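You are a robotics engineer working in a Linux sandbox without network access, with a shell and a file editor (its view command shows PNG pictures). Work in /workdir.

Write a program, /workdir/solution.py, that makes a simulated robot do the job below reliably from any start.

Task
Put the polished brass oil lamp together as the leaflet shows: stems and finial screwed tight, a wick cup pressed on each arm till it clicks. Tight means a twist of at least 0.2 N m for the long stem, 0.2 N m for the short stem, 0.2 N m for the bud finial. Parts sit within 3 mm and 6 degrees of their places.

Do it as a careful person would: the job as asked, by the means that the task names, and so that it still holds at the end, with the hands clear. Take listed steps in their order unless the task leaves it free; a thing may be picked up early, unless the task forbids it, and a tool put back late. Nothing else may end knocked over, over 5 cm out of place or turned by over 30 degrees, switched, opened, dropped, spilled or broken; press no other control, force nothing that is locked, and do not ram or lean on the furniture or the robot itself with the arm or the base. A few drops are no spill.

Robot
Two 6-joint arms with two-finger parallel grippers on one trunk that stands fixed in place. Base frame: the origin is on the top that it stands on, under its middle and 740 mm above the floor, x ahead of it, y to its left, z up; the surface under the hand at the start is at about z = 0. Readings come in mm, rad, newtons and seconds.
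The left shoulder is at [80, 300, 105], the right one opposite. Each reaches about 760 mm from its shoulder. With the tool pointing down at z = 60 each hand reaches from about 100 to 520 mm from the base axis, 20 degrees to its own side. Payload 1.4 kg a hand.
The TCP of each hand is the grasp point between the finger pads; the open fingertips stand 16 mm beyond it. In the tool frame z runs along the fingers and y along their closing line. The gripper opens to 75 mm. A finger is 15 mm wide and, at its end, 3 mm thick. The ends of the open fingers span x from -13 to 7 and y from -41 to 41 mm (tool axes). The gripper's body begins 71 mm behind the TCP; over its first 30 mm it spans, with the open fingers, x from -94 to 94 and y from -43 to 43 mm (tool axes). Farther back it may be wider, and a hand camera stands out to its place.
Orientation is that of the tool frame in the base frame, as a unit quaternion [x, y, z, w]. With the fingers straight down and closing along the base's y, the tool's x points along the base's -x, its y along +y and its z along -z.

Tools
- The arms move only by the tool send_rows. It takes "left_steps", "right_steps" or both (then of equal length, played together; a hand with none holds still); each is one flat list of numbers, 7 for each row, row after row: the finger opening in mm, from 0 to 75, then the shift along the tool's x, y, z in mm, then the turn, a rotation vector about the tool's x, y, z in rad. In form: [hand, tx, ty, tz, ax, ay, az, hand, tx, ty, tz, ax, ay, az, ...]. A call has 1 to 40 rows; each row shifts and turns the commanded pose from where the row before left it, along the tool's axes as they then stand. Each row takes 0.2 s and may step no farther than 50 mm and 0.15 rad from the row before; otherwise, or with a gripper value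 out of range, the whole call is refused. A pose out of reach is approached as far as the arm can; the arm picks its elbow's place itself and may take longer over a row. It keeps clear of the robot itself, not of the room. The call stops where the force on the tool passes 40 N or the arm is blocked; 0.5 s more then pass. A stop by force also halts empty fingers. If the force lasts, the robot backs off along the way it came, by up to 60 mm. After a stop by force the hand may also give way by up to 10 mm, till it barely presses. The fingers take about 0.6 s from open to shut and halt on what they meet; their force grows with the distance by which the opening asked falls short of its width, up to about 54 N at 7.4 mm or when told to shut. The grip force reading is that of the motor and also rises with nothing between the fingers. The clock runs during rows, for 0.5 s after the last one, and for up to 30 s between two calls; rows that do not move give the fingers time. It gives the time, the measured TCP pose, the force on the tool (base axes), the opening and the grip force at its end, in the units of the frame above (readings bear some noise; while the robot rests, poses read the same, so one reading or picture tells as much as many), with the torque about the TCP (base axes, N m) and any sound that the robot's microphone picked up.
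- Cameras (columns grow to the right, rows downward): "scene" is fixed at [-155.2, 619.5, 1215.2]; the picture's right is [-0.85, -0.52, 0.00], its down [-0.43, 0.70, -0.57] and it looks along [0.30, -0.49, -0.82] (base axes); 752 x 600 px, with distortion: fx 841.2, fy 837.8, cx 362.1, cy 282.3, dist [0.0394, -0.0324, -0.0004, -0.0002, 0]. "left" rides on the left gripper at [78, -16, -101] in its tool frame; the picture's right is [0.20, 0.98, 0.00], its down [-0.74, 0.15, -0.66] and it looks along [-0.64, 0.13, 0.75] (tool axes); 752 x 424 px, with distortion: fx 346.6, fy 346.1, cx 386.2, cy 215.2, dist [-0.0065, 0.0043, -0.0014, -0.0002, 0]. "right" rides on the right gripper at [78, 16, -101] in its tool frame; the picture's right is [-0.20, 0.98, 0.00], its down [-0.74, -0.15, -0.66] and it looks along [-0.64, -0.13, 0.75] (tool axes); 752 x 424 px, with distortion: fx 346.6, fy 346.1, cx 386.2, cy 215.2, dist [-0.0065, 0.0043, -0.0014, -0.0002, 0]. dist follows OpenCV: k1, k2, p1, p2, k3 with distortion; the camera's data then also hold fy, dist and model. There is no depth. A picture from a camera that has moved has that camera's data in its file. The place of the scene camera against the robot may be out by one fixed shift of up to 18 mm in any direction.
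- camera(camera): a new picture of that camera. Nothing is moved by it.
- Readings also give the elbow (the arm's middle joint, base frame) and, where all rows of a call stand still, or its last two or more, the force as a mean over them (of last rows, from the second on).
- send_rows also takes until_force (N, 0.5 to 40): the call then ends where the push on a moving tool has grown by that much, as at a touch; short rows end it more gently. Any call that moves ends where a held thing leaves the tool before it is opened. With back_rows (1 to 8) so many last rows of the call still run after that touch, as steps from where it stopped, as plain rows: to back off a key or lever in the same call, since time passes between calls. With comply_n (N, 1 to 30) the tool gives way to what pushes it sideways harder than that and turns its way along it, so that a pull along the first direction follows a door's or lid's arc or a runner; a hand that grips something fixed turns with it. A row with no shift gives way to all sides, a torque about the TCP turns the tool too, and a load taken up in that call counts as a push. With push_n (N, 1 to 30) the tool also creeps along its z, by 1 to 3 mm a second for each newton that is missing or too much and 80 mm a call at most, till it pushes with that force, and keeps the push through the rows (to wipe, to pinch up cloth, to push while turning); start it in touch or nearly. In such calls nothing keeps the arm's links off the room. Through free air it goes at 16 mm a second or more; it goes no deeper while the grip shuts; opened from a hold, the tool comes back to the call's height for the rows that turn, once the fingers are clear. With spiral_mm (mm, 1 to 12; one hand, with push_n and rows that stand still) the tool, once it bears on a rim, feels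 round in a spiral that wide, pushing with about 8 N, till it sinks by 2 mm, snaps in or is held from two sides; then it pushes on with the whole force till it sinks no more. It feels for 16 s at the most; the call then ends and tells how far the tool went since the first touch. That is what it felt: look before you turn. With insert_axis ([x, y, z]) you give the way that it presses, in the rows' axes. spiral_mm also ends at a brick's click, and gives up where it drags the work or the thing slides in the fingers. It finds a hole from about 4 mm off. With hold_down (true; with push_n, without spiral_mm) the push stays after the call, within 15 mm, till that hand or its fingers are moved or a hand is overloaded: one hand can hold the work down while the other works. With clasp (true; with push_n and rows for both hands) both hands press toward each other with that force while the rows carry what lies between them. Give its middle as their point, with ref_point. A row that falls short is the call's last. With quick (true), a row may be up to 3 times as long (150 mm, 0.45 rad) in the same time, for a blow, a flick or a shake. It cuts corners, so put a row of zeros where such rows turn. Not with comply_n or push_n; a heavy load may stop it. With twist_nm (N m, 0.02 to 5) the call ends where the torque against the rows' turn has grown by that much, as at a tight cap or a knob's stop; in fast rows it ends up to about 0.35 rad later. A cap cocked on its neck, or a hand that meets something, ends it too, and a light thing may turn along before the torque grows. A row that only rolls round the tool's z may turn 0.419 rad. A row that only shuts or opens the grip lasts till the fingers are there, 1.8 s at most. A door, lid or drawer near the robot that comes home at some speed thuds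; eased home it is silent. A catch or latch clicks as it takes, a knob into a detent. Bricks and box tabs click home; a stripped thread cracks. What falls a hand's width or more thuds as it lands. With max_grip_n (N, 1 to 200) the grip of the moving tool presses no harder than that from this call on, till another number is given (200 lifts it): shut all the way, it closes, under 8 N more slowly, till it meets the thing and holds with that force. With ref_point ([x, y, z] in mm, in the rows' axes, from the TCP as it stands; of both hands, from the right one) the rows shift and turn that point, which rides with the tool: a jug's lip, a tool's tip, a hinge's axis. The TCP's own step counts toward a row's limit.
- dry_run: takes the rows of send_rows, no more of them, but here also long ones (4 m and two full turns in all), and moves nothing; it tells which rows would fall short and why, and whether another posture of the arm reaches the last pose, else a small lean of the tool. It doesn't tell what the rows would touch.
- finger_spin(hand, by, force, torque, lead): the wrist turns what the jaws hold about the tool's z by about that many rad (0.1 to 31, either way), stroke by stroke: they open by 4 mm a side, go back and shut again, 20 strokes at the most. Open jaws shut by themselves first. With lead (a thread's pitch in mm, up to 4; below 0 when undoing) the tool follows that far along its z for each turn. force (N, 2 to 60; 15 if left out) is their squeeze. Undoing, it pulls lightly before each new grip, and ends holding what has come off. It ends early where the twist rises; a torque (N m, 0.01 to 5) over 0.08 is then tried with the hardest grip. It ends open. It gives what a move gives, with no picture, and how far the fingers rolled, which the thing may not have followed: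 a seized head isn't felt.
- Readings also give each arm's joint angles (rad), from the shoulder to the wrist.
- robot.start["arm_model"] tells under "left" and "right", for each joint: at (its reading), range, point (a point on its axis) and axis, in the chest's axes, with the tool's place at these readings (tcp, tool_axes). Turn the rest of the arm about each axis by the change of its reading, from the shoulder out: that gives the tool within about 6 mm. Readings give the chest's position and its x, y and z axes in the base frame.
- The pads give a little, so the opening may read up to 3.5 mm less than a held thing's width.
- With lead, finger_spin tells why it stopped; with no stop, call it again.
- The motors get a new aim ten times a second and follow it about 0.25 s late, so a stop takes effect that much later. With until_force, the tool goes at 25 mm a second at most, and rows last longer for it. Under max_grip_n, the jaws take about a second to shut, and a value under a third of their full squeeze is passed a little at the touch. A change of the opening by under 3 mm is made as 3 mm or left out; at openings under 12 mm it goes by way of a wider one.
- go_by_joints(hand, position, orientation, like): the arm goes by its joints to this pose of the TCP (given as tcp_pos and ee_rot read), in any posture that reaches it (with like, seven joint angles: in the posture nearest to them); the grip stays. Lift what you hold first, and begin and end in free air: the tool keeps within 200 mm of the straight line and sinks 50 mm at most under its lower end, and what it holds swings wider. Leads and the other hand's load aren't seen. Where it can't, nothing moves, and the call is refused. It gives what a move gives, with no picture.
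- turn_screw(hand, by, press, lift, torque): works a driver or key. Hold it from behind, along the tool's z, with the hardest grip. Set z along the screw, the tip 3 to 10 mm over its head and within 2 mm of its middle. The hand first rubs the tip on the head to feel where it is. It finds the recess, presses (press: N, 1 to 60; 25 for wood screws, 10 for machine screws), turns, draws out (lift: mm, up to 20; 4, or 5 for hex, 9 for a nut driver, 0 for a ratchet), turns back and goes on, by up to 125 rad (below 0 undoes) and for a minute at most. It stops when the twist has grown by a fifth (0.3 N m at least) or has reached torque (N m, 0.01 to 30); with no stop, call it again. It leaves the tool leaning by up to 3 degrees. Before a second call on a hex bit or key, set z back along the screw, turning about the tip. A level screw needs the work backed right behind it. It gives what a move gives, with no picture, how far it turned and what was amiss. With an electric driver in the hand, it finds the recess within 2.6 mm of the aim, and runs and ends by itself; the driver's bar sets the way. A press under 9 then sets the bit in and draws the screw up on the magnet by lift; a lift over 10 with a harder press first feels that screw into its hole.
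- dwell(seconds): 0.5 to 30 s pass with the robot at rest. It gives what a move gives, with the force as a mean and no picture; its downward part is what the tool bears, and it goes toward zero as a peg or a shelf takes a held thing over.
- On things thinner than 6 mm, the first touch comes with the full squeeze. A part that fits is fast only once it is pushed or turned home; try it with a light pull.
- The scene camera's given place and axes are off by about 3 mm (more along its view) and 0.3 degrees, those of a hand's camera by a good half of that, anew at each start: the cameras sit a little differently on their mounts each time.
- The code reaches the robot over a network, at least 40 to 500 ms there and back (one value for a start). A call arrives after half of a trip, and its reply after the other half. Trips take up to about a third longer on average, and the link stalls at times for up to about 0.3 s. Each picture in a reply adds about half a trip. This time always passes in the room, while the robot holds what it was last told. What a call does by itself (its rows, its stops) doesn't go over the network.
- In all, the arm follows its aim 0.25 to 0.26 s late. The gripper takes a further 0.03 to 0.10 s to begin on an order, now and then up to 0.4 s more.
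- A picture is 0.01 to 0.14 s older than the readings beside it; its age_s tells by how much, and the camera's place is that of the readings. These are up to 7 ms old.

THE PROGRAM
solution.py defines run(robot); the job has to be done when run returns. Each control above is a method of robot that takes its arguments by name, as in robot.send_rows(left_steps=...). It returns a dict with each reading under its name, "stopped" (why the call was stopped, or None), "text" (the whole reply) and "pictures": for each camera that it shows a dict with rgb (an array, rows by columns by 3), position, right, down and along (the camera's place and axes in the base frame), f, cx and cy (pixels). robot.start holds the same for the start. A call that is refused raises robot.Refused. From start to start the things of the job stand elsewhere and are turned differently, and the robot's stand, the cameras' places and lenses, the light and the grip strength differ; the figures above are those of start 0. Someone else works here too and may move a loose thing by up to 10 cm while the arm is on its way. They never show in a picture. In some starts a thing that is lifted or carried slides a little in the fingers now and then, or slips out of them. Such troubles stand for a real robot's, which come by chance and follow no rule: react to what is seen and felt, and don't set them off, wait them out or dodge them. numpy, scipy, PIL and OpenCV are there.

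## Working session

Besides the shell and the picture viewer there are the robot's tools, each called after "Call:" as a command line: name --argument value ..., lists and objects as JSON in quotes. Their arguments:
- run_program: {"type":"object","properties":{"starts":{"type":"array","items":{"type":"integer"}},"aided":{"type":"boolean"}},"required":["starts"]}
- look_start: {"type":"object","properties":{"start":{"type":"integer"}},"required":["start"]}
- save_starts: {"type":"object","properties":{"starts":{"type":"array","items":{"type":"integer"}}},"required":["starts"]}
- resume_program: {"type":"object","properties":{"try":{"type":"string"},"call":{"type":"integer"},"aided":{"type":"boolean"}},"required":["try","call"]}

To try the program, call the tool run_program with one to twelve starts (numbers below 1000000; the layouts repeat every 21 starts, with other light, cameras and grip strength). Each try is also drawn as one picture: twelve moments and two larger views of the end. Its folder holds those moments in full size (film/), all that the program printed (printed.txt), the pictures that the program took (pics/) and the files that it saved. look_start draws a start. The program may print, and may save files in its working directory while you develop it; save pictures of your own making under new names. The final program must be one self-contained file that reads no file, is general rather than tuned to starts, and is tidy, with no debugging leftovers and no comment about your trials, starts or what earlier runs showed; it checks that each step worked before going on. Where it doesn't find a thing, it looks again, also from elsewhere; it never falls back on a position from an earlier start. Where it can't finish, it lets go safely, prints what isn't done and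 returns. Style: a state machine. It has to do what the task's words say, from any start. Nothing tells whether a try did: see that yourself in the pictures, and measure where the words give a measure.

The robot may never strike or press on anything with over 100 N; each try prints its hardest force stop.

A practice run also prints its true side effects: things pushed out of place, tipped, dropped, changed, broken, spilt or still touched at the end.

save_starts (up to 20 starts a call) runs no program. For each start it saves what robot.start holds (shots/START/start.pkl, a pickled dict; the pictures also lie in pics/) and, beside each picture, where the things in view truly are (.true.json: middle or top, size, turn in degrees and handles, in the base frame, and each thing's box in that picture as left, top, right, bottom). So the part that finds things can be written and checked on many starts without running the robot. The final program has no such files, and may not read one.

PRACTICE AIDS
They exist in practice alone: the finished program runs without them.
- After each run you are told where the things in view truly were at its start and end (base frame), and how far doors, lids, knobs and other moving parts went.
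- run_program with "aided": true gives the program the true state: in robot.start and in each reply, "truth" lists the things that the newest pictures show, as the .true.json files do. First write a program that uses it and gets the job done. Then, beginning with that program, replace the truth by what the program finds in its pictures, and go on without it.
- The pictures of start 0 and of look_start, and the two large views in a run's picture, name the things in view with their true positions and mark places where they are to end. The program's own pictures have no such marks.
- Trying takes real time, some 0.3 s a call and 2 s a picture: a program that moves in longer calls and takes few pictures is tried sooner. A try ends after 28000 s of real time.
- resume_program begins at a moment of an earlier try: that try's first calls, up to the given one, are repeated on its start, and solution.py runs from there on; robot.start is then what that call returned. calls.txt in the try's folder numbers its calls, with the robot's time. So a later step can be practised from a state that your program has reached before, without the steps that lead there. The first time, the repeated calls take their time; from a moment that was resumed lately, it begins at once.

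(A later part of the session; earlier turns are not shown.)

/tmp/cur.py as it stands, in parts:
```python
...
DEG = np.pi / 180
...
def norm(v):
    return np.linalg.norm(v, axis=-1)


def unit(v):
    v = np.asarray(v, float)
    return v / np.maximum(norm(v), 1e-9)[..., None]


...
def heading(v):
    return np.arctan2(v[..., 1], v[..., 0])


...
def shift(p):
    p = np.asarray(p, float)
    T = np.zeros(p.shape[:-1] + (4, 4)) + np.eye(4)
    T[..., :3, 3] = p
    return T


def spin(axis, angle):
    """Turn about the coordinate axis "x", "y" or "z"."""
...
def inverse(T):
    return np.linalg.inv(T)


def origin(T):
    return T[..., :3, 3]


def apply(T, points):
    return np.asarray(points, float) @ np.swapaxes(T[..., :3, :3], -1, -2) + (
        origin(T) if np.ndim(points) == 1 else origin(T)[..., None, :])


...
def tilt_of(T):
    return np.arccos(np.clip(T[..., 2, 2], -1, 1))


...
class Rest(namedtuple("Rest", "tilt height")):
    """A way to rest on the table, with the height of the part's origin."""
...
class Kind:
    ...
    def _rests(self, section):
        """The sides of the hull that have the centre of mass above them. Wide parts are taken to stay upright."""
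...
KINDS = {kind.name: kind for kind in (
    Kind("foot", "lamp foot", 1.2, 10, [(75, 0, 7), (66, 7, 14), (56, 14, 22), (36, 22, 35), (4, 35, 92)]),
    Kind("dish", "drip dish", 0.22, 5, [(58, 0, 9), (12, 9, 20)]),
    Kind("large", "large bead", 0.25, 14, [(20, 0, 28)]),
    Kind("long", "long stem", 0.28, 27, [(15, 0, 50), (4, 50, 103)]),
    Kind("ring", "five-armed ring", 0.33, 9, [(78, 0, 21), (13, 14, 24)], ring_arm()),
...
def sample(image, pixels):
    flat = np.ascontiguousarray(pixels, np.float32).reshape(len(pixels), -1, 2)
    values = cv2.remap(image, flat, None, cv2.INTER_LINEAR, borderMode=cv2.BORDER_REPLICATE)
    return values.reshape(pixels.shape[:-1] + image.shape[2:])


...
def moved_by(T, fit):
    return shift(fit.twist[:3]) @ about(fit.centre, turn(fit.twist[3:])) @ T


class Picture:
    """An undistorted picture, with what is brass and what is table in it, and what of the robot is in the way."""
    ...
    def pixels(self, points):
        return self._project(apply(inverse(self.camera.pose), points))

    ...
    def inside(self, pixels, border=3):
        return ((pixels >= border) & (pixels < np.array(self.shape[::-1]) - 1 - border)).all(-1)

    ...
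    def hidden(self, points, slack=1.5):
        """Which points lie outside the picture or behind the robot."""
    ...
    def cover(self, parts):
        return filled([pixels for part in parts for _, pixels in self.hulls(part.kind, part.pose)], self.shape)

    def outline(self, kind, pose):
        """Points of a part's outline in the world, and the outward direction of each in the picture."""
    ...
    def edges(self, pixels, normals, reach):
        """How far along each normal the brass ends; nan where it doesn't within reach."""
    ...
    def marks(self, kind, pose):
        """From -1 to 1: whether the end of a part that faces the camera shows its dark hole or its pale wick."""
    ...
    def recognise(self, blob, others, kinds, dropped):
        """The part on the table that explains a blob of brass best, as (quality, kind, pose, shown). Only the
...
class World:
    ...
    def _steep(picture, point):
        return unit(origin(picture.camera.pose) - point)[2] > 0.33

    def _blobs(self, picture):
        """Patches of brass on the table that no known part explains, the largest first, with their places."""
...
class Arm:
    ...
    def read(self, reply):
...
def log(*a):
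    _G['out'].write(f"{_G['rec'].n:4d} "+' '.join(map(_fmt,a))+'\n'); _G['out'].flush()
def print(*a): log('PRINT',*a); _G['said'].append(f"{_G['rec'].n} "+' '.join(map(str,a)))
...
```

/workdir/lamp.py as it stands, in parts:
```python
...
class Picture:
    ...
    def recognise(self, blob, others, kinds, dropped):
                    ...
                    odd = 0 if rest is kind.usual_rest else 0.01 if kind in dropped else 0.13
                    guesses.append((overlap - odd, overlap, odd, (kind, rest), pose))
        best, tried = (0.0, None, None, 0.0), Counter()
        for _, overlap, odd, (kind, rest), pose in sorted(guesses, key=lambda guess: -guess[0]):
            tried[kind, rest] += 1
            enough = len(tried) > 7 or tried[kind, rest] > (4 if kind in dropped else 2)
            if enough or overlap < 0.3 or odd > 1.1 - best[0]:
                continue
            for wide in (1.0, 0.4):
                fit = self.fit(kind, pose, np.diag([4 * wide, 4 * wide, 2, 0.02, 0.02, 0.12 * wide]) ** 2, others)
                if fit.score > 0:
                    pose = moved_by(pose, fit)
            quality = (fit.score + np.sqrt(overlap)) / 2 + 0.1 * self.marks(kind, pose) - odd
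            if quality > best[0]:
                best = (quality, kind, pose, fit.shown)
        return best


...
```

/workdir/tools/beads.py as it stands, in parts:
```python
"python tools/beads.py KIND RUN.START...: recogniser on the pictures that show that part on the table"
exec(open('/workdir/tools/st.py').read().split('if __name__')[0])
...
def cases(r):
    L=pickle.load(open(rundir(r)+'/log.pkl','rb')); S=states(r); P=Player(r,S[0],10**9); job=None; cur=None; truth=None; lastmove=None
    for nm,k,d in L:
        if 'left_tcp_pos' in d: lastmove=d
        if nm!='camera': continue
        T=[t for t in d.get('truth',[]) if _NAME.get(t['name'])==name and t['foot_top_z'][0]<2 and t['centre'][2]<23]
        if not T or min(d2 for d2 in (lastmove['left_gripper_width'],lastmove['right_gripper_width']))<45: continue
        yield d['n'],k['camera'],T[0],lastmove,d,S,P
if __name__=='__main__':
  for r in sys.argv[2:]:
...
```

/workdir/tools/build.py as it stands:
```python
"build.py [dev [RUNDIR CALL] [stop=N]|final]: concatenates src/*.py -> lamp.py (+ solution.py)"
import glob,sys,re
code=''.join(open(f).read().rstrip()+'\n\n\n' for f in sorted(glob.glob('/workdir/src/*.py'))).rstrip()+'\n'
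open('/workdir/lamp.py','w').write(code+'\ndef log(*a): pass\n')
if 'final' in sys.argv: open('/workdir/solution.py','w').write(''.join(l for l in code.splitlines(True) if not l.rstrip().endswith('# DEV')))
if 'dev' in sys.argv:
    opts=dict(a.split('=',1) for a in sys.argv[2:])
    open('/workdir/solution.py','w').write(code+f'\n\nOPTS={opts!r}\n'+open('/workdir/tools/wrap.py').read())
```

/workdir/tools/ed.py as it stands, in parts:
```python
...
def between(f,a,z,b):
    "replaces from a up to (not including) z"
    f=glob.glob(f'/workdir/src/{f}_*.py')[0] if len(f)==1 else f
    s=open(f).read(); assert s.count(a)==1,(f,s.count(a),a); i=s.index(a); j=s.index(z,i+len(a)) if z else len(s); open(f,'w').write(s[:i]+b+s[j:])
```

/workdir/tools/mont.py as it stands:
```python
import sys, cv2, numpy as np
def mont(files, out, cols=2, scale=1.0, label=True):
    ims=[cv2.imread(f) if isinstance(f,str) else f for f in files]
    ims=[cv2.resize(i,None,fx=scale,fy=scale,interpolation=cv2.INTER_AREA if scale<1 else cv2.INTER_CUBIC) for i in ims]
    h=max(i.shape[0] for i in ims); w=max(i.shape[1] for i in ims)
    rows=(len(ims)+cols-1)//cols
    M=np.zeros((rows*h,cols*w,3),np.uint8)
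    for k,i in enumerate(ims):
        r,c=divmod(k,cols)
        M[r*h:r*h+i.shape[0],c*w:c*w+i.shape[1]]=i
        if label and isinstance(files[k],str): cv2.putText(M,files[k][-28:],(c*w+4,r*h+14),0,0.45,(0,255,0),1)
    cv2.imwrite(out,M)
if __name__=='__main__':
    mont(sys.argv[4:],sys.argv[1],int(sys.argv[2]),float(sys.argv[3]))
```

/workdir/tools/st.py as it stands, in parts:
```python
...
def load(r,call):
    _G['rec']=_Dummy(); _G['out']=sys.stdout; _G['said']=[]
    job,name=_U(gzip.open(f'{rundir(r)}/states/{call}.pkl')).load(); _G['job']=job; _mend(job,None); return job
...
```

```bash
cd /workdir && (timeout 500 python tools/beads.py large 45.44 45.49 45.53 45.47 45.46 45.50 > /tmp/beads_old.txt 2>&1 &) ; sleep 8; tools/e <<'E'
between('b','''    def _rests(self, section):''','''

KINDS''','''    def _rests(self, section):
        """The sides of the hull that have the centre of mass above them. Wide parts are taken to stay upright."""
        if self.name in ROUNDED_RESTS:
            return [Rest(tilt * DEG, height) for tilt, height in ROUNDED_RESTS[self.name]]
        hull = section[ConvexHull(section).vertices]
        rests = []
        for a, b in zip(hull, np.roll(hull, -1, 0)):
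            along = unit(b - a)
            if along[1] >= 0 and 3.5 < ((0, self.balance) - a) @ along < norm(b - a) - 3.5:
                rests.append(Rest(abs(heading(along)), a[0] * along[1] - a[1] * along[0]))
        return sorted(rests)[:1 if self.radius > 40 else None]
''')
sub('b','''STAR_BOWL = [(22, 0, 0), (33, 0, 3.5), (39.6, 2.8, 11), (39.6, 2.8, 12)]
''','''STAR_BOWL = [(22, 0, 0), (33, 0, 3.5), (39.6, 2.8, 11), (39.6, 2.8, 12)]
# How the rounded parts can rest on the table, as (tilt in degrees, height of the part's origin).
ROUNDED_RESTS = {
    "large": [(0, 0), (57, 11.4), (90, 20.3), (126, 26.2), (180, 28)],
    "small": [(0, 0), (90, 14.9)],
    "cup": [(0, 0), (58, 9.4), (90, 17.7), (180, 21.2)],
}
''')
E
timeout 500 python tools/beads.py large 45.44 45.49 45.53 45.47 45.46 45.50 > /tmp/beads_new.txt 2>&1; grep -c . /tmp/beads_old.txt; grep -c WRONG /tmp/beads_old.txt;  cat /tmp/beads_new.txt
```

```text
57
26
45.44 114 r det 1.5 el 34 true 0 -> large 0 q 1.06 sh 1.00  SURE 
45.44 116 r det 2.1 el 49 true 0 -> large 0 q 1.07 sh 1.00  SURE 
45.44 121 r det 2.6 el 39 true 0 -> large 1 q 1.08 sh 1.00  SURE 
45.44 135 r det 2.1 el 49 true 0 -> large 0 q 1.08 sh 1.00  SURE 
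45.44 253 r det 1.1 el 21 true 126 -> finial 95 q 0.84 sh 0.52 dyaw -177  WRONG
45.44 277 l det 1.3 el 28 true 126 -> large 57 q 1.07 sh 0.38 dyaw 90  WRONG
45.44 281 l det 1.5 el 32 true 126 -> large 57 q 1.04 sh 0.60 dyaw 89  WRONG
45.44 294 r det 1.8 el 52 true 126 -> large 126 q 0.82 sh 0.47 dyaw 63  
45.44 463 r det 1.3 el 29 true 126 -> large 126 q 0.95 sh 0.43 dyaw -74  
45.44 724 r det 2.0 el 60 true 126 -> large 126 q 1.00 sh 0.77 dyaw -67  
45.49 130 l det 2.2 el 32 true 0 -> large 0 q 1.00 sh 1.00  SURE 
45.49 154 l det 1.7 el 36 true 56 -> large 56 q 0.86 sh 0.88 dyaw 70 SURE 
45.49 157 r det 2.1 el 24 true 56 -> large 57 q 0.66 sh 0.65 dyaw 70  
45.49 168 r det 1.4 el 32 true 56 -> long 93 q 0.64 sh 1.00 dyaw 80  WRONG
45.49 173 r det 1.5 el 30 true 56 -> long 94 q 0.72 sh 1.00 dyaw 112  WRONG
45.49 186 l det 1.5 el 41 true 56 -> large 55 q 0.86 sh 1.00 dyaw 30 SURE 
45.49 189 r det 1.2 el 25 true 56 -> large 56 q 1.03 sh 1.00 dyaw 28 SURE 
45.49 193 l det 2.0 el 81 true 56 -> large 56 q 1.04 sh 1.00 dyaw 29 SURE 
45.49 215 r det 1.2 el 27 true 56 -> large 55 q 0.90 sh 0.94 dyaw 30 SURE 
45.49 218 l det 1.4 el 39 true 56 -> large 56 q 0.93 sh 1.00 dyaw 29 SURE 
45.49 221 l det 1.5 el 38 true 56 -> large 126 q 1.07 sh 1.00 dyaw -158 SURE WRONG
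45.49 225 l det 2.0 el 79 true 56 -> large 56 q 1.04 sh 1.00 dyaw 30 SURE 
45.49 264 l det 1.5 el 38 true 0 -> large 179 q 1.03 sh 1.00  SURE WRONG
45.49 267 l det 1.3 el 32 true 0 -> large 0 q 1.03 sh 1.00  SURE 
45.49 270 l det 2.2 el 33 true 0 -> large 0 q 1.07 sh 1.00  SURE 
45.49 277 l det 2.7 el 20 true 0 -> large 0 q 0.97 sh 0.85  SURE 
45.53 146 l det 1.6 el 34 true 0 -> large 0 q 1.07 sh 1.00  SURE 
45.53 149 l det 2.2 el 32 true 0 -> large 0 q 1.07 sh 1.00  SURE 
45.53 156 l det 2.7 el 19 true 0 -> large 0 q 0.91 sh 1.00  SURE 
45.53 171 l det 1.7 el 37 true 56 -> large 55 q 0.93 sh 0.88 dyaw 66 SURE 
45.53 176 r det 2.0 el 69 true 56 -> large 56 q 1.05 sh 1.00 dyaw 68 SURE 
45.53 190 l det 1.5 el 33 true 56 -> large 126 q 0.97 sh 1.00 dyaw -70 SURE WRONG
45.53 195 l det 2.0 el 84 true 56 -> large 56 q 1.06 sh 1.00 dyaw 111 SURE 
45.53 200 l det 1.4 el 30 true 56 -> large 126 q 0.99 sh 1.00 dyaw -73 SURE WRONG
45.53 230 l det 1.3 el 32 true 0 -> large 1 q 1.02 sh 0.94  SURE 
45.53 233 l det 2.2 el 32 true 0 -> large 0 q 1.04 sh 0.95  SURE 
45.47 87 l det 1.1 el 27 true 0 -> large 0 q 1.03 sh 1.00  SURE 
45.47 92 l det 1.2 el 20 true 0 -> large 1 q 0.93 sh 0.85  SURE 
45.47 128 r det 1.0 el 26 true 0 -> large 1 q 1.08 sh 1.00  SURE 
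45.47 182 l det 2.2 el 32 true 0 -> large 0 q 1.07 sh 1.00  SURE 
45.47 203 l det 2.5 el 66 true 180 -> large 179 q 0.99 sh 0.72   
45.47 206 l det 1.4 el 32 true 180 -> large 180 q 1.01 sh 1.00  SURE 
45.47 209 l det 2.2 el 32 true 180 -> large 1 q 1.00 sh 0.99  SURE WRONG
45.46 65 r det 1.4 el 21 true 0 -> large 1 q 0.98 sh 0.49   
45.46 92 l det 2.1 el 51 true 0 -> large 1 q 1.06 sh 1.00  SURE 
45.46 99 l det 2.6 el 42 true 0 -> large 1 q 1.04 sh 1.00  SURE 
45.46 149 l det 1.1 el 36 true 0 -> large 1 q 1.08 sh 1.00  SURE 
45.46 210 l det 1.5 el 35 true 0 -> large 2 q 0.89 sh 0.90  SURE 
45.46 214 l det 2.1 el 32 true 0 -> star 2 q 0.57 sh 1.00   WRONG
45.50 61 l det 1.1 el 35 true 0 -> large 1 q 1.05 sh 1.00  SURE 
45.50 81 l det 1.1 el 34 true 0 -> large 1 q 1.02 sh 1.00  SURE 
45.50 128 l det 2.1 el 30 true 0 -> large 179 q 0.98 sh 1.00  SURE WRONG
45.50 149 l det 1.5 el 31 true 90 -> large 90 q 0.97 sh 1.00 dyaw 88 SURE 
45.50 152 l det 2.1 el 47 true 90 -> large 90 q 1.05 sh 1.00 dyaw 90 SURE 
45.50 157 l det 2.7 el 34 true 90 -> large 126 q 0.84 sh 1.00 dyaw -66 SURE WRONG
45.50 168 l det 2.2 el 44 true 90 -> large 90 q 1.03 sh 1.00 dyaw -92 SURE 
45.50 177 l det 2.8 el 85 true 90 -> large 90 q 0.87 sh 1.00 dyaw 89 SURE 
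```

```bash
cd /workdir && cat > tools/flip.py <<'E'
"python tools/flip.py KIND RUN.START...: saves recognised cases for end-for-end tests"
exec(open('/workdir/tools/beads.py').read().split("if __name__=='__main__':")[0])
out=[]
for r in sys.argv[2:]:
    cur=None; seen=Counter()
    for n,c,t,mv,d,S,P in cases(r):
        s=max([k for k in S if k<n],default=None)
        if s is None or n<30: continue
        if s!=cur: job=load(r,s); cur=s
        W=job.world
        for a in job.arms: a.read(mv)
        cam=W.scene_camera if c=='scene' else W.hands[c].camera
        centre=np.array(t['centre']); det=d['pictures'][c]['f']/norm(centre-origin(cam.pose))
        key=(t['tilt'],*(centre//8),round(np.log(det)*4),c)
        if det*K.size<36 or seen[key]>=1+2*(t['tilt']>10): continue
        pic=Picture(dict(d['pictures'][c],rgb=cv2.imread(P.files[n])[:,:,::-1].copy()),cam,list(W.hands.values()))
        if not pic.inside(pic.pixels(centre),20) or pic.hidden(centre[None])[0] or not W._steep(pic,centre): continue
        seen[key]+=1
        keep=W.parts; W.parts=[p for p in keep if p.kind is not K and p.sure]
        for blob,place in W._blobs(pic):
            if norm((place-centre)[:2])<30:
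                others=pic.cover(W.parts)
                q,kind,pose,shown=pic.recognise(blob,others,[K],{K})
                if kind and q>.82 and shown>.85 and abs(t['tilt']-90)>15:
                    F=pose@shift(K.height*Z)@spin('y',np.pi)
                    if abs(tilt_of(F)/DEG-t['tilt'])<15: pose,F=F,pose
                    if abs(tilt_of(pose)/DEG-t['tilt'])>15: break
                    res=[]
                    for p in (pose,F):
                        for wide in (.4,.4):
                            fit=pic.fit(K,p,np.diag([4*wide,4*wide,2,.02,.02,.12*wide])**2,others)
                            if fit.score>0: p=moved_by(p,fit)
                        pts,nm=pic.outline(K,p); ok=~pic.hidden(pts)&(sample(others,pic.pixels(pts)+2.5*nm)==0)
                        res.append((fit.score,pic.edges(pic.pixels(pts[ok]),nm[ok],2.5),apply(inverse(p),pts[ok])))
                    out.append((r,n,det,np.arcsin(unit(origin(cam.pose)-centre)[2])/DEG,t['tilt'],res))
                break
        W.parts=keep
pickle.dump(out,open('/tmp/flip_%s_%s.pkl'%(name,sys.argv[2]),'wb')); print(len(out))
E
(timeout 560 python tools/flip.py large 45.44 45.49 45.53 45.47 45.46 45.50 > /tmp/f1.txt 2>&1 &); timeout 560 python tools/flip.py large 41.42 41.43 41.52 41.54 41.55 41.60 41.62 37.1 37.3 37.9 37.14 > /tmp/f2.txt 2>&1; cat /tmp/f1.txt /tmp/f2.txt
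```

```text
28
```

```bash
cd /workdir; cat /tmp/f1.txt /tmp/f2.txt; ls /tmp/flip_*; python - <<'E'
import pickle,glob,numpy as np
for f in glob.glob('/tmp/flip_large*'):
    for r,n,det,el,tilt,res in pickle.load(open(f,'rb')):
        o=[]
        for sc,e,p in res:
            e=e-np.nanmedian(e); e=np.nan_to_num(e,nan=9)
            o.append((sc,np.mean(1/(1+(e/0.5)**2)),np.mean(1/(1+(e/1.)**2))))
        o=np.array(o)
        print(r,n,'det %.1f el %.0f t%d'%(det,el,tilt),o[0].round(2),(o[0]-o[1]).round(2))
E
```

```text
51
28
/tmp/flip_large_41.42.pkl
/tmp/flip_large_45.44.pkl
41.42 51 det 1.5 el 23 t0 [0.96 0.56 0.77] [ 0.08 -0.03  0.01]
41.42 84 det 2.2 el 32 t0 [0.99 0.7  0.85] [0.04 0.04 0.03]
41.43 45 det 1.5 el 57 t0 [0.99 0.73 0.88] [-0.01  0.07  0.03]
41.43 165 det 2.2 el 31 t0 [0.93 0.66 0.83] [0.04 0.13 0.1 ]
41.52 134 det 1.2 el 31 t0 [0.97 0.68 0.83] [0.04 0.06 0.04]
41.52 222 det 2.1 el 30 t0 [0.97 0.68 0.83] [0.04 0.05 0.03]
41.54 39 det 1.5 el 57 t0 [0.94 0.73 0.87] [-0.03  0.03  0.01]
41.54 48 det 2.2 el 41 t0 [0.99 0.74 0.87] [0.02 0.14 0.09]
41.54 53 det 2.7 el 28 t0 [0.96 0.71 0.84] [0.06 0.14 0.1 ]
41.54 68 det 2.2 el 39 t0 [0.99 0.68 0.84] [0.02 0.07 0.04]
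41.54 136 det 1.0 el 25 t0 [0.91 0.58 0.76] [ 0.07 -0.03 -0.01]
41.54 155 det 1.5 el 29 t0 [0.93 0.68 0.83] [0.04 0.01 0.03]
41.54 210 det 2.1 el 31 t0 [1.   0.74 0.89] [0.06 0.07 0.07]
41.55 36 det 1.4 el 31 t0 [0.97 0.72 0.86] [0.01 0.06 0.04]
41.55 116 det 2.1 el 32 t0 [0.99 0.73 0.86] [0.05 0.11 0.07]
41.60 138 det 2.2 el 33 t0 [0.97 0.65 0.82] [0.03 0.09 0.06]
41.62 132 det 2.2 el 23 t0 [0.92 0.59 0.76] [0.08 0.04 0.05]
41.62 150 det 1.2 el 23 t0 [0.97 0.65 0.82] [0.04 0.06 0.05]
41.62 152 det 2.3 el 24 t0 [0.97 0.7  0.85] [0.06 0.16 0.14]
37.1 107 det 1.5 el 49 t0 [0.92 0.58 0.78] [-0.01  0.01  0.02]
37.1 165 det 2.2 el 33 t0 [0.95 0.6  0.77] [0.02 0.03 0.01]
37.1 168 det 2.5 el 30 t0 [0.98 0.59 0.77] [0.04 0.   0.  ]
37.3 168 det 2.2 el 33 t0 [0.92 0.6  0.78] [0.04 0.07 0.07]
37.9 84 det 1.3 el 20 t0 [0.87 0.65 0.79] [0.05 0.05 0.05]
37.9 136 det 2.2 el 33 t0 [0.99 0.76 0.89] [0.05 0.14 0.09]
37.14 31 det 1.2 el 29 t0 [0.92 0.63 0.8 ] [0.07 0.04 0.03]
37.14 64 det 1.6 el 53 t0 [0.99 0.72 0.87] [-0.01  0.03  0.01]
37.14 121 det 2.1 el 31 t0 [0.99 0.76 0.88] [0.04 0.14 0.09]
45.44 114 det 1.5 el 34 t0 [0.97 0.69 0.84] [0.06 0.06 0.05]
45.44 116 det 2.1 el 49 t0 [0.95 0.68 0.83] [-0.03  0.06  0.02]
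45.44 121 det 2.6 el 39 t0 [0.98 0.67 0.82] [0.06 0.07 0.05]
45.44 135 det 2.1 el 49 t0 [0.96 0.71 0.85] [-0.02  0.07  0.04]
45.49 44 det 1.6 el 37 t0 [0.86 0.59 0.75] [0.05 0.05 0.04]
45.49 130 det 2.2 el 32 t0 [0.84 0.55 0.71] [0.02 0.05 0.04]
45.49 154 det 1.7 el 36 t56 [0.85 0.55 0.72] [0.12 0.11 0.11]
45.49 186 det 1.5 el 41 t56 [0.79 0.55 0.71] [0.1  0.07 0.09]
45.49 189 det 1.2 el 25 t56 [0.9  0.69 0.82] [0.03 0.09 0.06]
45.49 193 det 2.0 el 81 t56 [0.92 0.6  0.78] [-0.    0.01  0.01]
45.49 198 det 1.3 el 24 t56 [0.84 0.62 0.76] [-0.03  0.07  0.04]
45.49 215 det 1.2 el 27 t56 [0.88 0.59 0.75] [0.09 0.06 0.04]
45.49 218 det 1.4 el 39 t56 [0.95 0.65 0.81] [ 0.07 -0.    0.02]
45.49 221 det 1.5 el 38 t56 [0.95 0.67 0.84] [-0.02 -0.03 -0.02]
45.49 225 det 2.0 el 79 t56 [0.94 0.63 0.82] [0.07 0.01 0.05]
45.49 231 det 1.5 el 41 t56 [0.88 0.64 0.79] [0.03 0.04 0.05]
45.49 234 det 2.1 el 57 t56 [0.9  0.54 0.74] [0.12 0.01 0.06]
45.49 239 det 1.5 el 33 t56 [1.   0.73 0.88] [0.02 0.03 0.01]
45.49 243 det 2.2 el 41 t56 [0.9  0.61 0.77] [0.09 0.18 0.16]
45.49 264 det 1.5 el 38 t0 [0.89 0.68 0.82] [0.01 0.06 0.02]
45.49 267 det 1.3 el 32 t0 [0.93 0.63 0.8 ] [0.09 0.04 0.05]
45.49 270 det 2.2 el 33 t0 [0.95 0.64 0.81] [0.03 0.04 0.04]
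45.49 277 det 2.7 el 20 t0 [0.81 0.43 0.62] [0.02 0.12 0.12]
45.53 146 det 1.6 el 34 t0 [0.97 0.65 0.82] [0.04 0.04 0.03]
45.53 149 det 2.2 el 32 t0 [0.98 0.72 0.86] [0.05 0.15 0.1 ]
45.53 156 det 2.7 el 19 t0 [0.72 0.35 0.52] [0.07 0.03 0.04]
45.53 171 det 1.7 el 37 t56 [0.88 0.58 0.77] [0.03 0.07 0.08]
45.53 173 det 1.5 el 33 t56 [0.93 0.6  0.77] [0.11 0.06 0.06]
45.53 176 det 2.0 el 69 t56 [0.94 0.63 0.8 ] [0.04 0.01 0.02]
45.53 190 det 1.5 el 33 t56 [0.91 0.57 0.76] [0.11 0.08 0.07]
45.53 195 det 2.0 el 84 t56 [0.97 0.67 0.84] [0.04 0.03 0.03]
45.53 200 det 1.4 el 30 t56 [0.83 0.6  0.77] [0.03 0.09 0.07]
45.53 204 det 2.0 el 84 t56 [0.96 0.71 0.85] [0.07 0.13 0.09]
45.53 209 det 1.6 el 29 t56 [0.84 0.59 0.76] [-0.07  0.08  0.05]
45.53 212 det 2.0 el 83 t56 [0.95 0.67 0.84] [0.07 0.07 0.07]
45.53 217 det 1.5 el 32 t56 [0.87 0.63 0.77] [0.01 0.07 0.04]
45.53 230 det 1.3 el 32 t0 [0.93 0.6  0.78] [0.02 0.06 0.04]
45.53 233 det 2.2 el 32 t0 [0.92 0.58 0.76] [-0.02  0.02  0.01]
45.47 44 det 2.0 el 38 t0 [0.96 0.72 0.86] [0.05 0.12 0.09]
45.47 87 det 1.1 el 27 t0 [0.89 0.63 0.81] [ 0.03 -0.    0.01]
45.47 92 det 1.2 el 20 t0 [0.79 0.56 0.72] [0.02 0.06 0.05]
45.47 206 det 1.4 el 32 t180 [0.88 0.62 0.79] [-0.01  0.1   0.06]
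45.47 209 det 2.2 el 32 t180 [0.85 0.56 0.72] [0.04 0.05 0.04]
45.47 211 det 2.3 el 29 t180 [0.83 0.55 0.71] [0.08 0.06 0.08]
45.46 92 det 2.1 el 51 t0 [0.94 0.65 0.81] [-0.    0.03  0.  ]
45.46 99 det 2.6 el 42 t0 [0.91 0.59 0.75] [0.06 0.12 0.1 ]
45.46 149 det 1.1 el 36 t0 [1.   0.69 0.85] [0.08 0.07 0.05]
45.46 210 det 1.5 el 35 t0 [0.73 0.52 0.67] [0.01 0.01 0.  ]
45.50 61 det 1.1 el 35 t0 [0.93 0.52 0.73] [ 0.03 -0.01 -0.01]
45.50 81 det 1.1 el 34 t0 [0.96 0.56 0.76] [0.07 0.01 0.02]
45.50 128 det 2.1 el 30 t0 [0.84 0.5  0.68] [0.03 0.03 0.03]
```

```bash
cd /workdir && tools/e <<'E'
sub('d','''            for wide in (1.0, 0.4):
                fit = self.fit(kind, pose, np.diag([4 * wide, 4 * wide, 2, 0.02, 0.02, 0.12 * wide]) ** 2, others)
                if fit.score > 0:
                    pose = moved_by(pose, fit)
            quality = (fit.score + np.sqrt(overlap)) / 2 + 0.1 * self.marks(kind, pose) - odd
            if quality > best[0]:
                best = (quality, kind, pose, fit.shown)
        return best
''','''            fit, pose = self._refined(kind, pose, others)
            quality = (fit.score + np.sqrt(overlap)) / 2 + 0.1 * self.marks(kind, pose) - odd
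            if quality > best[0]:
                either_way = kind.name == "large" and (odd or kind in dropped)
                best = (quality, kind, self._right_way_round(kind, pose, others) if either_way else pose, fit.shown)
        return best

    def _refined(self, kind, pose, others):
        """The fit and the pose of a part on the table, from a guess."""
        for wide in (1.0, 0.4):
            fit = self.fit(kind, pose, np.diag([4 * wide, 4 * wide, 2, 0.02, 0.02, 0.12 * wide]) ** 2, others)
            if fit.score > 0:
                pose = moved_by(pose, fit)
        return fit, pose

    def _right_way_round(self, kind, pose, others):
        """Turns a part with nearly equal ends end for end if its outline then follows the edges more closely."""
        def closeness(fit, pose):
            points, normals = self.outline(kind, pose)
            pixels = self.pixels(points)
            shown = ~self.hidden(points) & (sample(others, pixels + 2.5 * normals) == 0)
            offsets = self.edges(pixels, normals, 2.5)
            found = offsets[shown & np.isfinite(offsets)]
            return len(found) and 0.3 * fit.score + (1 / (1 + (found - np.median(found)) ** 2)).sum() / shown.sum()

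        ends = np.eye(4), shift(kind.height * Z) @ spin("y", np.pi)
        ways = [way for way in (self._refined(kind, pose @ end, others) for end in ends) if way[0].good]
        return max(ways, key=lambda way: closeness(*way))[1] if ways else pose
''')
E
timeout 500 python tools/beads.py large 45.44 45.49 45.53 45.47 45.46 45.50 > /tmp/beads_new.txt 2>&1; grep -c . /tmp/beads_new.txt; grep WRONG /tmp/beads_new.txt; tools/tr 45.50 0 2000 | grep -n "PRINT\|grasp small\|sweep" | cut -c1-170 | head -50
```

```text
57
45.44 253 r det 1.1 el 21 true 126 -> finial 95 q 0.84 sh 0.52 dyaw -177  WRONG
45.44 277 l det 1.3 el 28 true 126 -> large 57 q 1.07 sh 0.38 dyaw 91  WRONG
45.44 294 r det 1.8 el 52 true 126 -> large 54 q 0.82 sh 0.47 dyaw -119  WRONG
45.49 168 r det 1.4 el 32 true 56 -> long 93 q 0.64 sh 1.00 dyaw 80  WRONG
45.49 173 r det 1.5 el 30 true 56 -> long 94 q 0.72 sh 1.00 dyaw 112  WRONG
45.49 221 l det 1.5 el 38 true 56 -> large 127 q 1.07 sh 1.00 dyaw -154 SURE WRONG
45.47 128 r det 1.0 el 26 true 0 -> large 179 q 1.08 sh 1.00  SURE WRONG
45.46 210 l det 1.5 el 35 true 0 -> large 178 q 0.89 sh 0.90  SURE WRONG
45.46 214 l det 2.1 el 32 true 0 -> star 2 q 0.57 sh 1.00   WRONG
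45.50 157 l det 2.7 el 34 true 90 -> large 126 q 0.84 sh 1.00 dyaw -66 SURE WRONG
75: 140 PRINT fit: harness large
187: 358 PRINT fit: harness ring
217: 395 grasp small [109.4 39. 9.5] left 45 2.18 True lean 0.00
224: 418 PRINT fit: harness small
231: 436 sweep [204.3 67.8 9.9] 65 inf left False [111.3 67.8 21. ] [309.3 67.8 9.9] [-2.2 -1.3 -9.7]
232: 436 sweep [204.3 67.8 9.9] 65 inf left False [111.3 67.8 21. ] [309.3 67.8 9.9] [-2.2 -1.3 -9.7]
251: 481 grasp small [203.1 68.6 9.9] left 45 4.96 True lean -0.00
254: 486 PRINT pick: the small bead is not where it was seen
261: 502 sweep [203.7 67.9 9.9] 65 inf left False [110.7 67.9 21. ] [308.7 67.9 9.9] [-2.2 -1.3 -9.7]
262: 502 sweep [203.7 67.9 9.9] 65 inf left False [110.7 67.9 21. ] [308.7 67.9 9.9] [-2.2 -1.3 -9.7]
349: 722 grasp small [204. 70.3 9.9] left 49 5.90 True lean 0.00
352: 729 PRINT pick: the small bead is not where it was seen
361: 743 sweep [203.8 70.1 9.9] 14.90 8.04 left True [200.6 85.8 21. ] [203.8 125. 9.9] [1.4 -6.9 -7.1]
370: 765 grasp small [204.2 60. 9.9] left 49 7.54 True lean 0.00
373: 772 PRINT pick: the small bead is not where it was seen
379: 783 sweep [203.4 57.4 9.9] 65 inf left False [110.4 57.4 21. ] [308.4 57.4 9.9] [-2.2 -1.3 -9.7]
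380: 783 sweep [203.4 57.4 9.9] 65 inf left False [110.4 57.4 21. ] [308.4 57.4 9.9] [-2.2 -1.3 -9.7]
393: 810 grasp small [203.8 59.5 10. ] left 49 8.81 True lean -0.00
396: 818 PRINT pick: the small bead is not where it was seen
403: 830 sweep [204.1 59.1 9.9] 65 inf left False [111.1 59.1 21. ] [309.1 59.1 9.9] [-2.2 -1.3 -9.7]
404: 830 sweep [204.1 59.1 9.9] 65 inf left False [111.1 59.1 21. ] [309.1 59.1 9.9] [-2.2 -1.3 -9.7]
483:1042 sweep [204.3 59. 9.9] 65 inf left False [111.3 59. 21. ] [309.3 59. 9.9] [-2.2 -1.3 -9.7]
484:1042 sweep [204.3 59. 9.9] 65 inf left False [111.3 59. 21. ] [309.3 59. 9.9] [-2.2 -1.3 -9.7]
485:1042 sweep [204.3 59. 9.9] 65 inf left False [111.3 59. 21. ] [309.3 59. 9.9] [-2.2 -1.3 -9.7]
486:1042 sweep [204.3 59. 9.9] 65 inf left False [111.3 59. 21. ] [309.3 59. 9.9] [-2.2 -1.3 -9.7]
498:1070 grasp small [203.3 59.9 9.9] left 49 10.93 True lean 0.00
501:1077 PRINT pick: the small bead is not where it was seen
509:1088 sweep [204.3 60.9 9.9] 14.90 11.65 left True [198.8 75.9 21. ] [218.6 113.9 9.9] [2.5 -6.6 -7.1]
516:1107 grasp small [201.6 61.7 9.9] left 49 6.54 True lean -0.00
519:1113 PRINT pick: the small bead is not where it was seen
527:1124 grasp small [201.6 60.1 9.9] left 49 7.27 True lean 0.00
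530:1130 PRINT pick: the small bead is not where it was seen
538:1140 grasp small [201.4 59.9 9.9] left 49 8.14 True lean 0.00
866:1685 PRINT fit: harness finial
```

```bash
cd /workdir && tools/e <<'E'
sub('d','''        """Turns a part with nearly equal ends end for end if its outline then follows the edges more closely."""
        def closeness(fit, pose):''','''        """Turns a part with nearly equal ends end for end if its outline then follows the edges more closely.
        In a tie it is taken not to stand on its head."""
        def closeness(fit, pose):''')
sub('d','''        return max(ways, key=lambda way: closeness(*way))[1] if ways else pose''','''        return max(ways, key=lambda way: closeness(*way) - 0.02 * (tilt_of(way[1]) > 3))[1] if ways else pose''')
E
tools/tr 45.50 478 487; python tools/st.py 45.50 483 486 726 729 | tail -3
```

```text
 481 look l n=5 +small -small?
 481 STATE pick small t=
 481 grasp small [203.1 68.6 9.9] left 45 4.96 True lean -0.00
 484 look l n=6 | small 0.50/0.5 err [-5.9 6.6 -0.1] tilt 0/0
 486 look l n=6 | small 0.50/0.5 err [-5.9 6.6 -0.1] tilt 0/0
 486 PRINT pick: the small bead is not where it was seen
 486 STATE recover small t=
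pick: the small bead is not where it was seen
pick: the small bead is not where it was seen
```

View /workdir/my/m1.png

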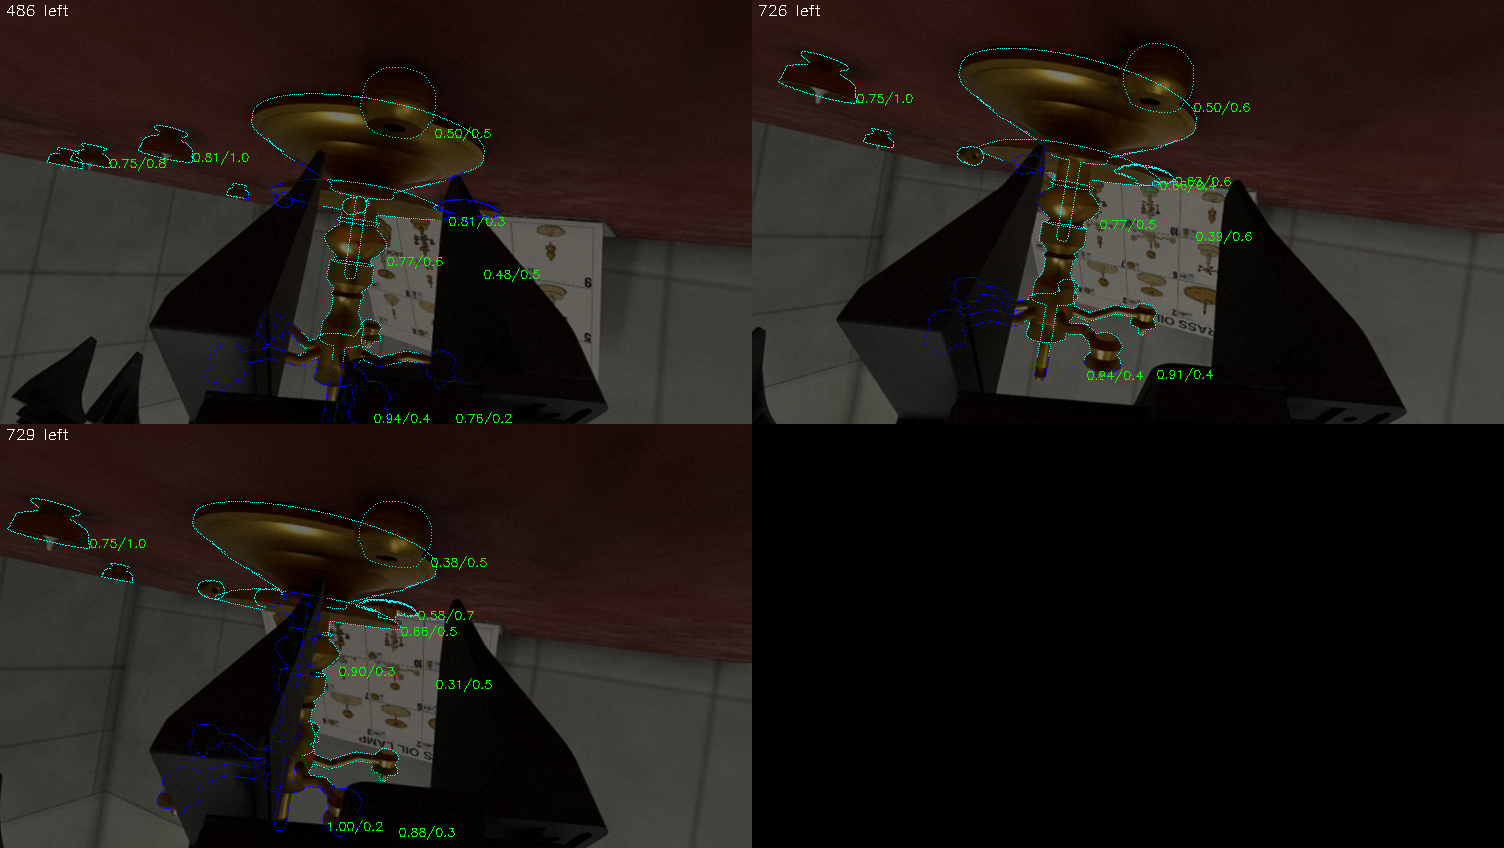

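```bash
cd /workdir && tools/e <<'E'
sub('h','''        if not there or not (seen or seen_again):
''','''        hard_to_see = self.failures[self.stage] > 4
        if not there or not (seen or seen_again or hard_to_see):
''')
E
(timeout 560 python tools/kmock.py 4 6 2 3 > /tmp/k1.txt 2>&1; timeout 300 python tools/kmock.py 20 21 2 3 >> /tmp/k1.txt 2>&1; timeout 300 python tools/kmock.py 25 27 2 3 >> /tmp/k1.txt 2>&1 ) & timeout 560 python tools/kmock.py 0 4 1 3 > /tmp/k2.txt 2>&1; wait; cat /tmp/k1.txt /tmp/k2.txt
```

```text
4 FAIL 10 ('ring', array([ 0.,  0., 12.]), 0) puts 6 cpu 30 {'the five-armed ring cannot be gripped where it lies': 5}
5 OK puts 5 cpu 36 
20 OK puts 2 cpu 20 
25 OK puts 5 cpu 34 
26 OK puts 6 cpu 45 
0 OK puts 4 cpu 39 
1 OK puts 5 cpu 38 
2 OK puts 8 cpu 40 
3 OK puts 5 cpu 28 
```

```bash
cd /workdir && timeout 300 python tools/kmock.py 4 5 2 3 v 2>&1 | grep -i "mock\|grasp ring" | cut -c1-160; python tools/build.py final && awk 'length>120' solution.py | wc -l; python - <<'E'
import ast,re
s=open('/workdir/solution.py').read(); t=ast.parse(s)
names=[n.name for n in ast.walk(t) if isinstance(n,(ast.FunctionDef,ast.ClassDef))]+[x.id for n in t.body if isinstance(n,ast.Assign) for tg in n.targets for x in ast.walk(tg) if isinstance(x,ast.Name)]
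print([n for n in names if len(re.findall(r'\b'+n+r'\b',s))<2], 'DEV' in s, len(s.splitlines()))
E
rm -rf /tmp/src046; cp -r src /tmp/src046
```

```text
 110 MOCK dish [480.  593.   10.2] -> [541.4 620.9  10.2] 0
 150 PRINT pick: mock slip large
 155 MOCK large [445.1  89.7  56. ] -> [435.7  48.5  19. ] 57
 241 grasp ring [ 266.  -256.    11.9] left 35 0.38 True lean 0.00
 255 PRINT fit: mock slip ring
 300 MOCK cup [115.  183.3  10.6] -> [130.5 161.3  10.6] 0
0
[] False 2469
```

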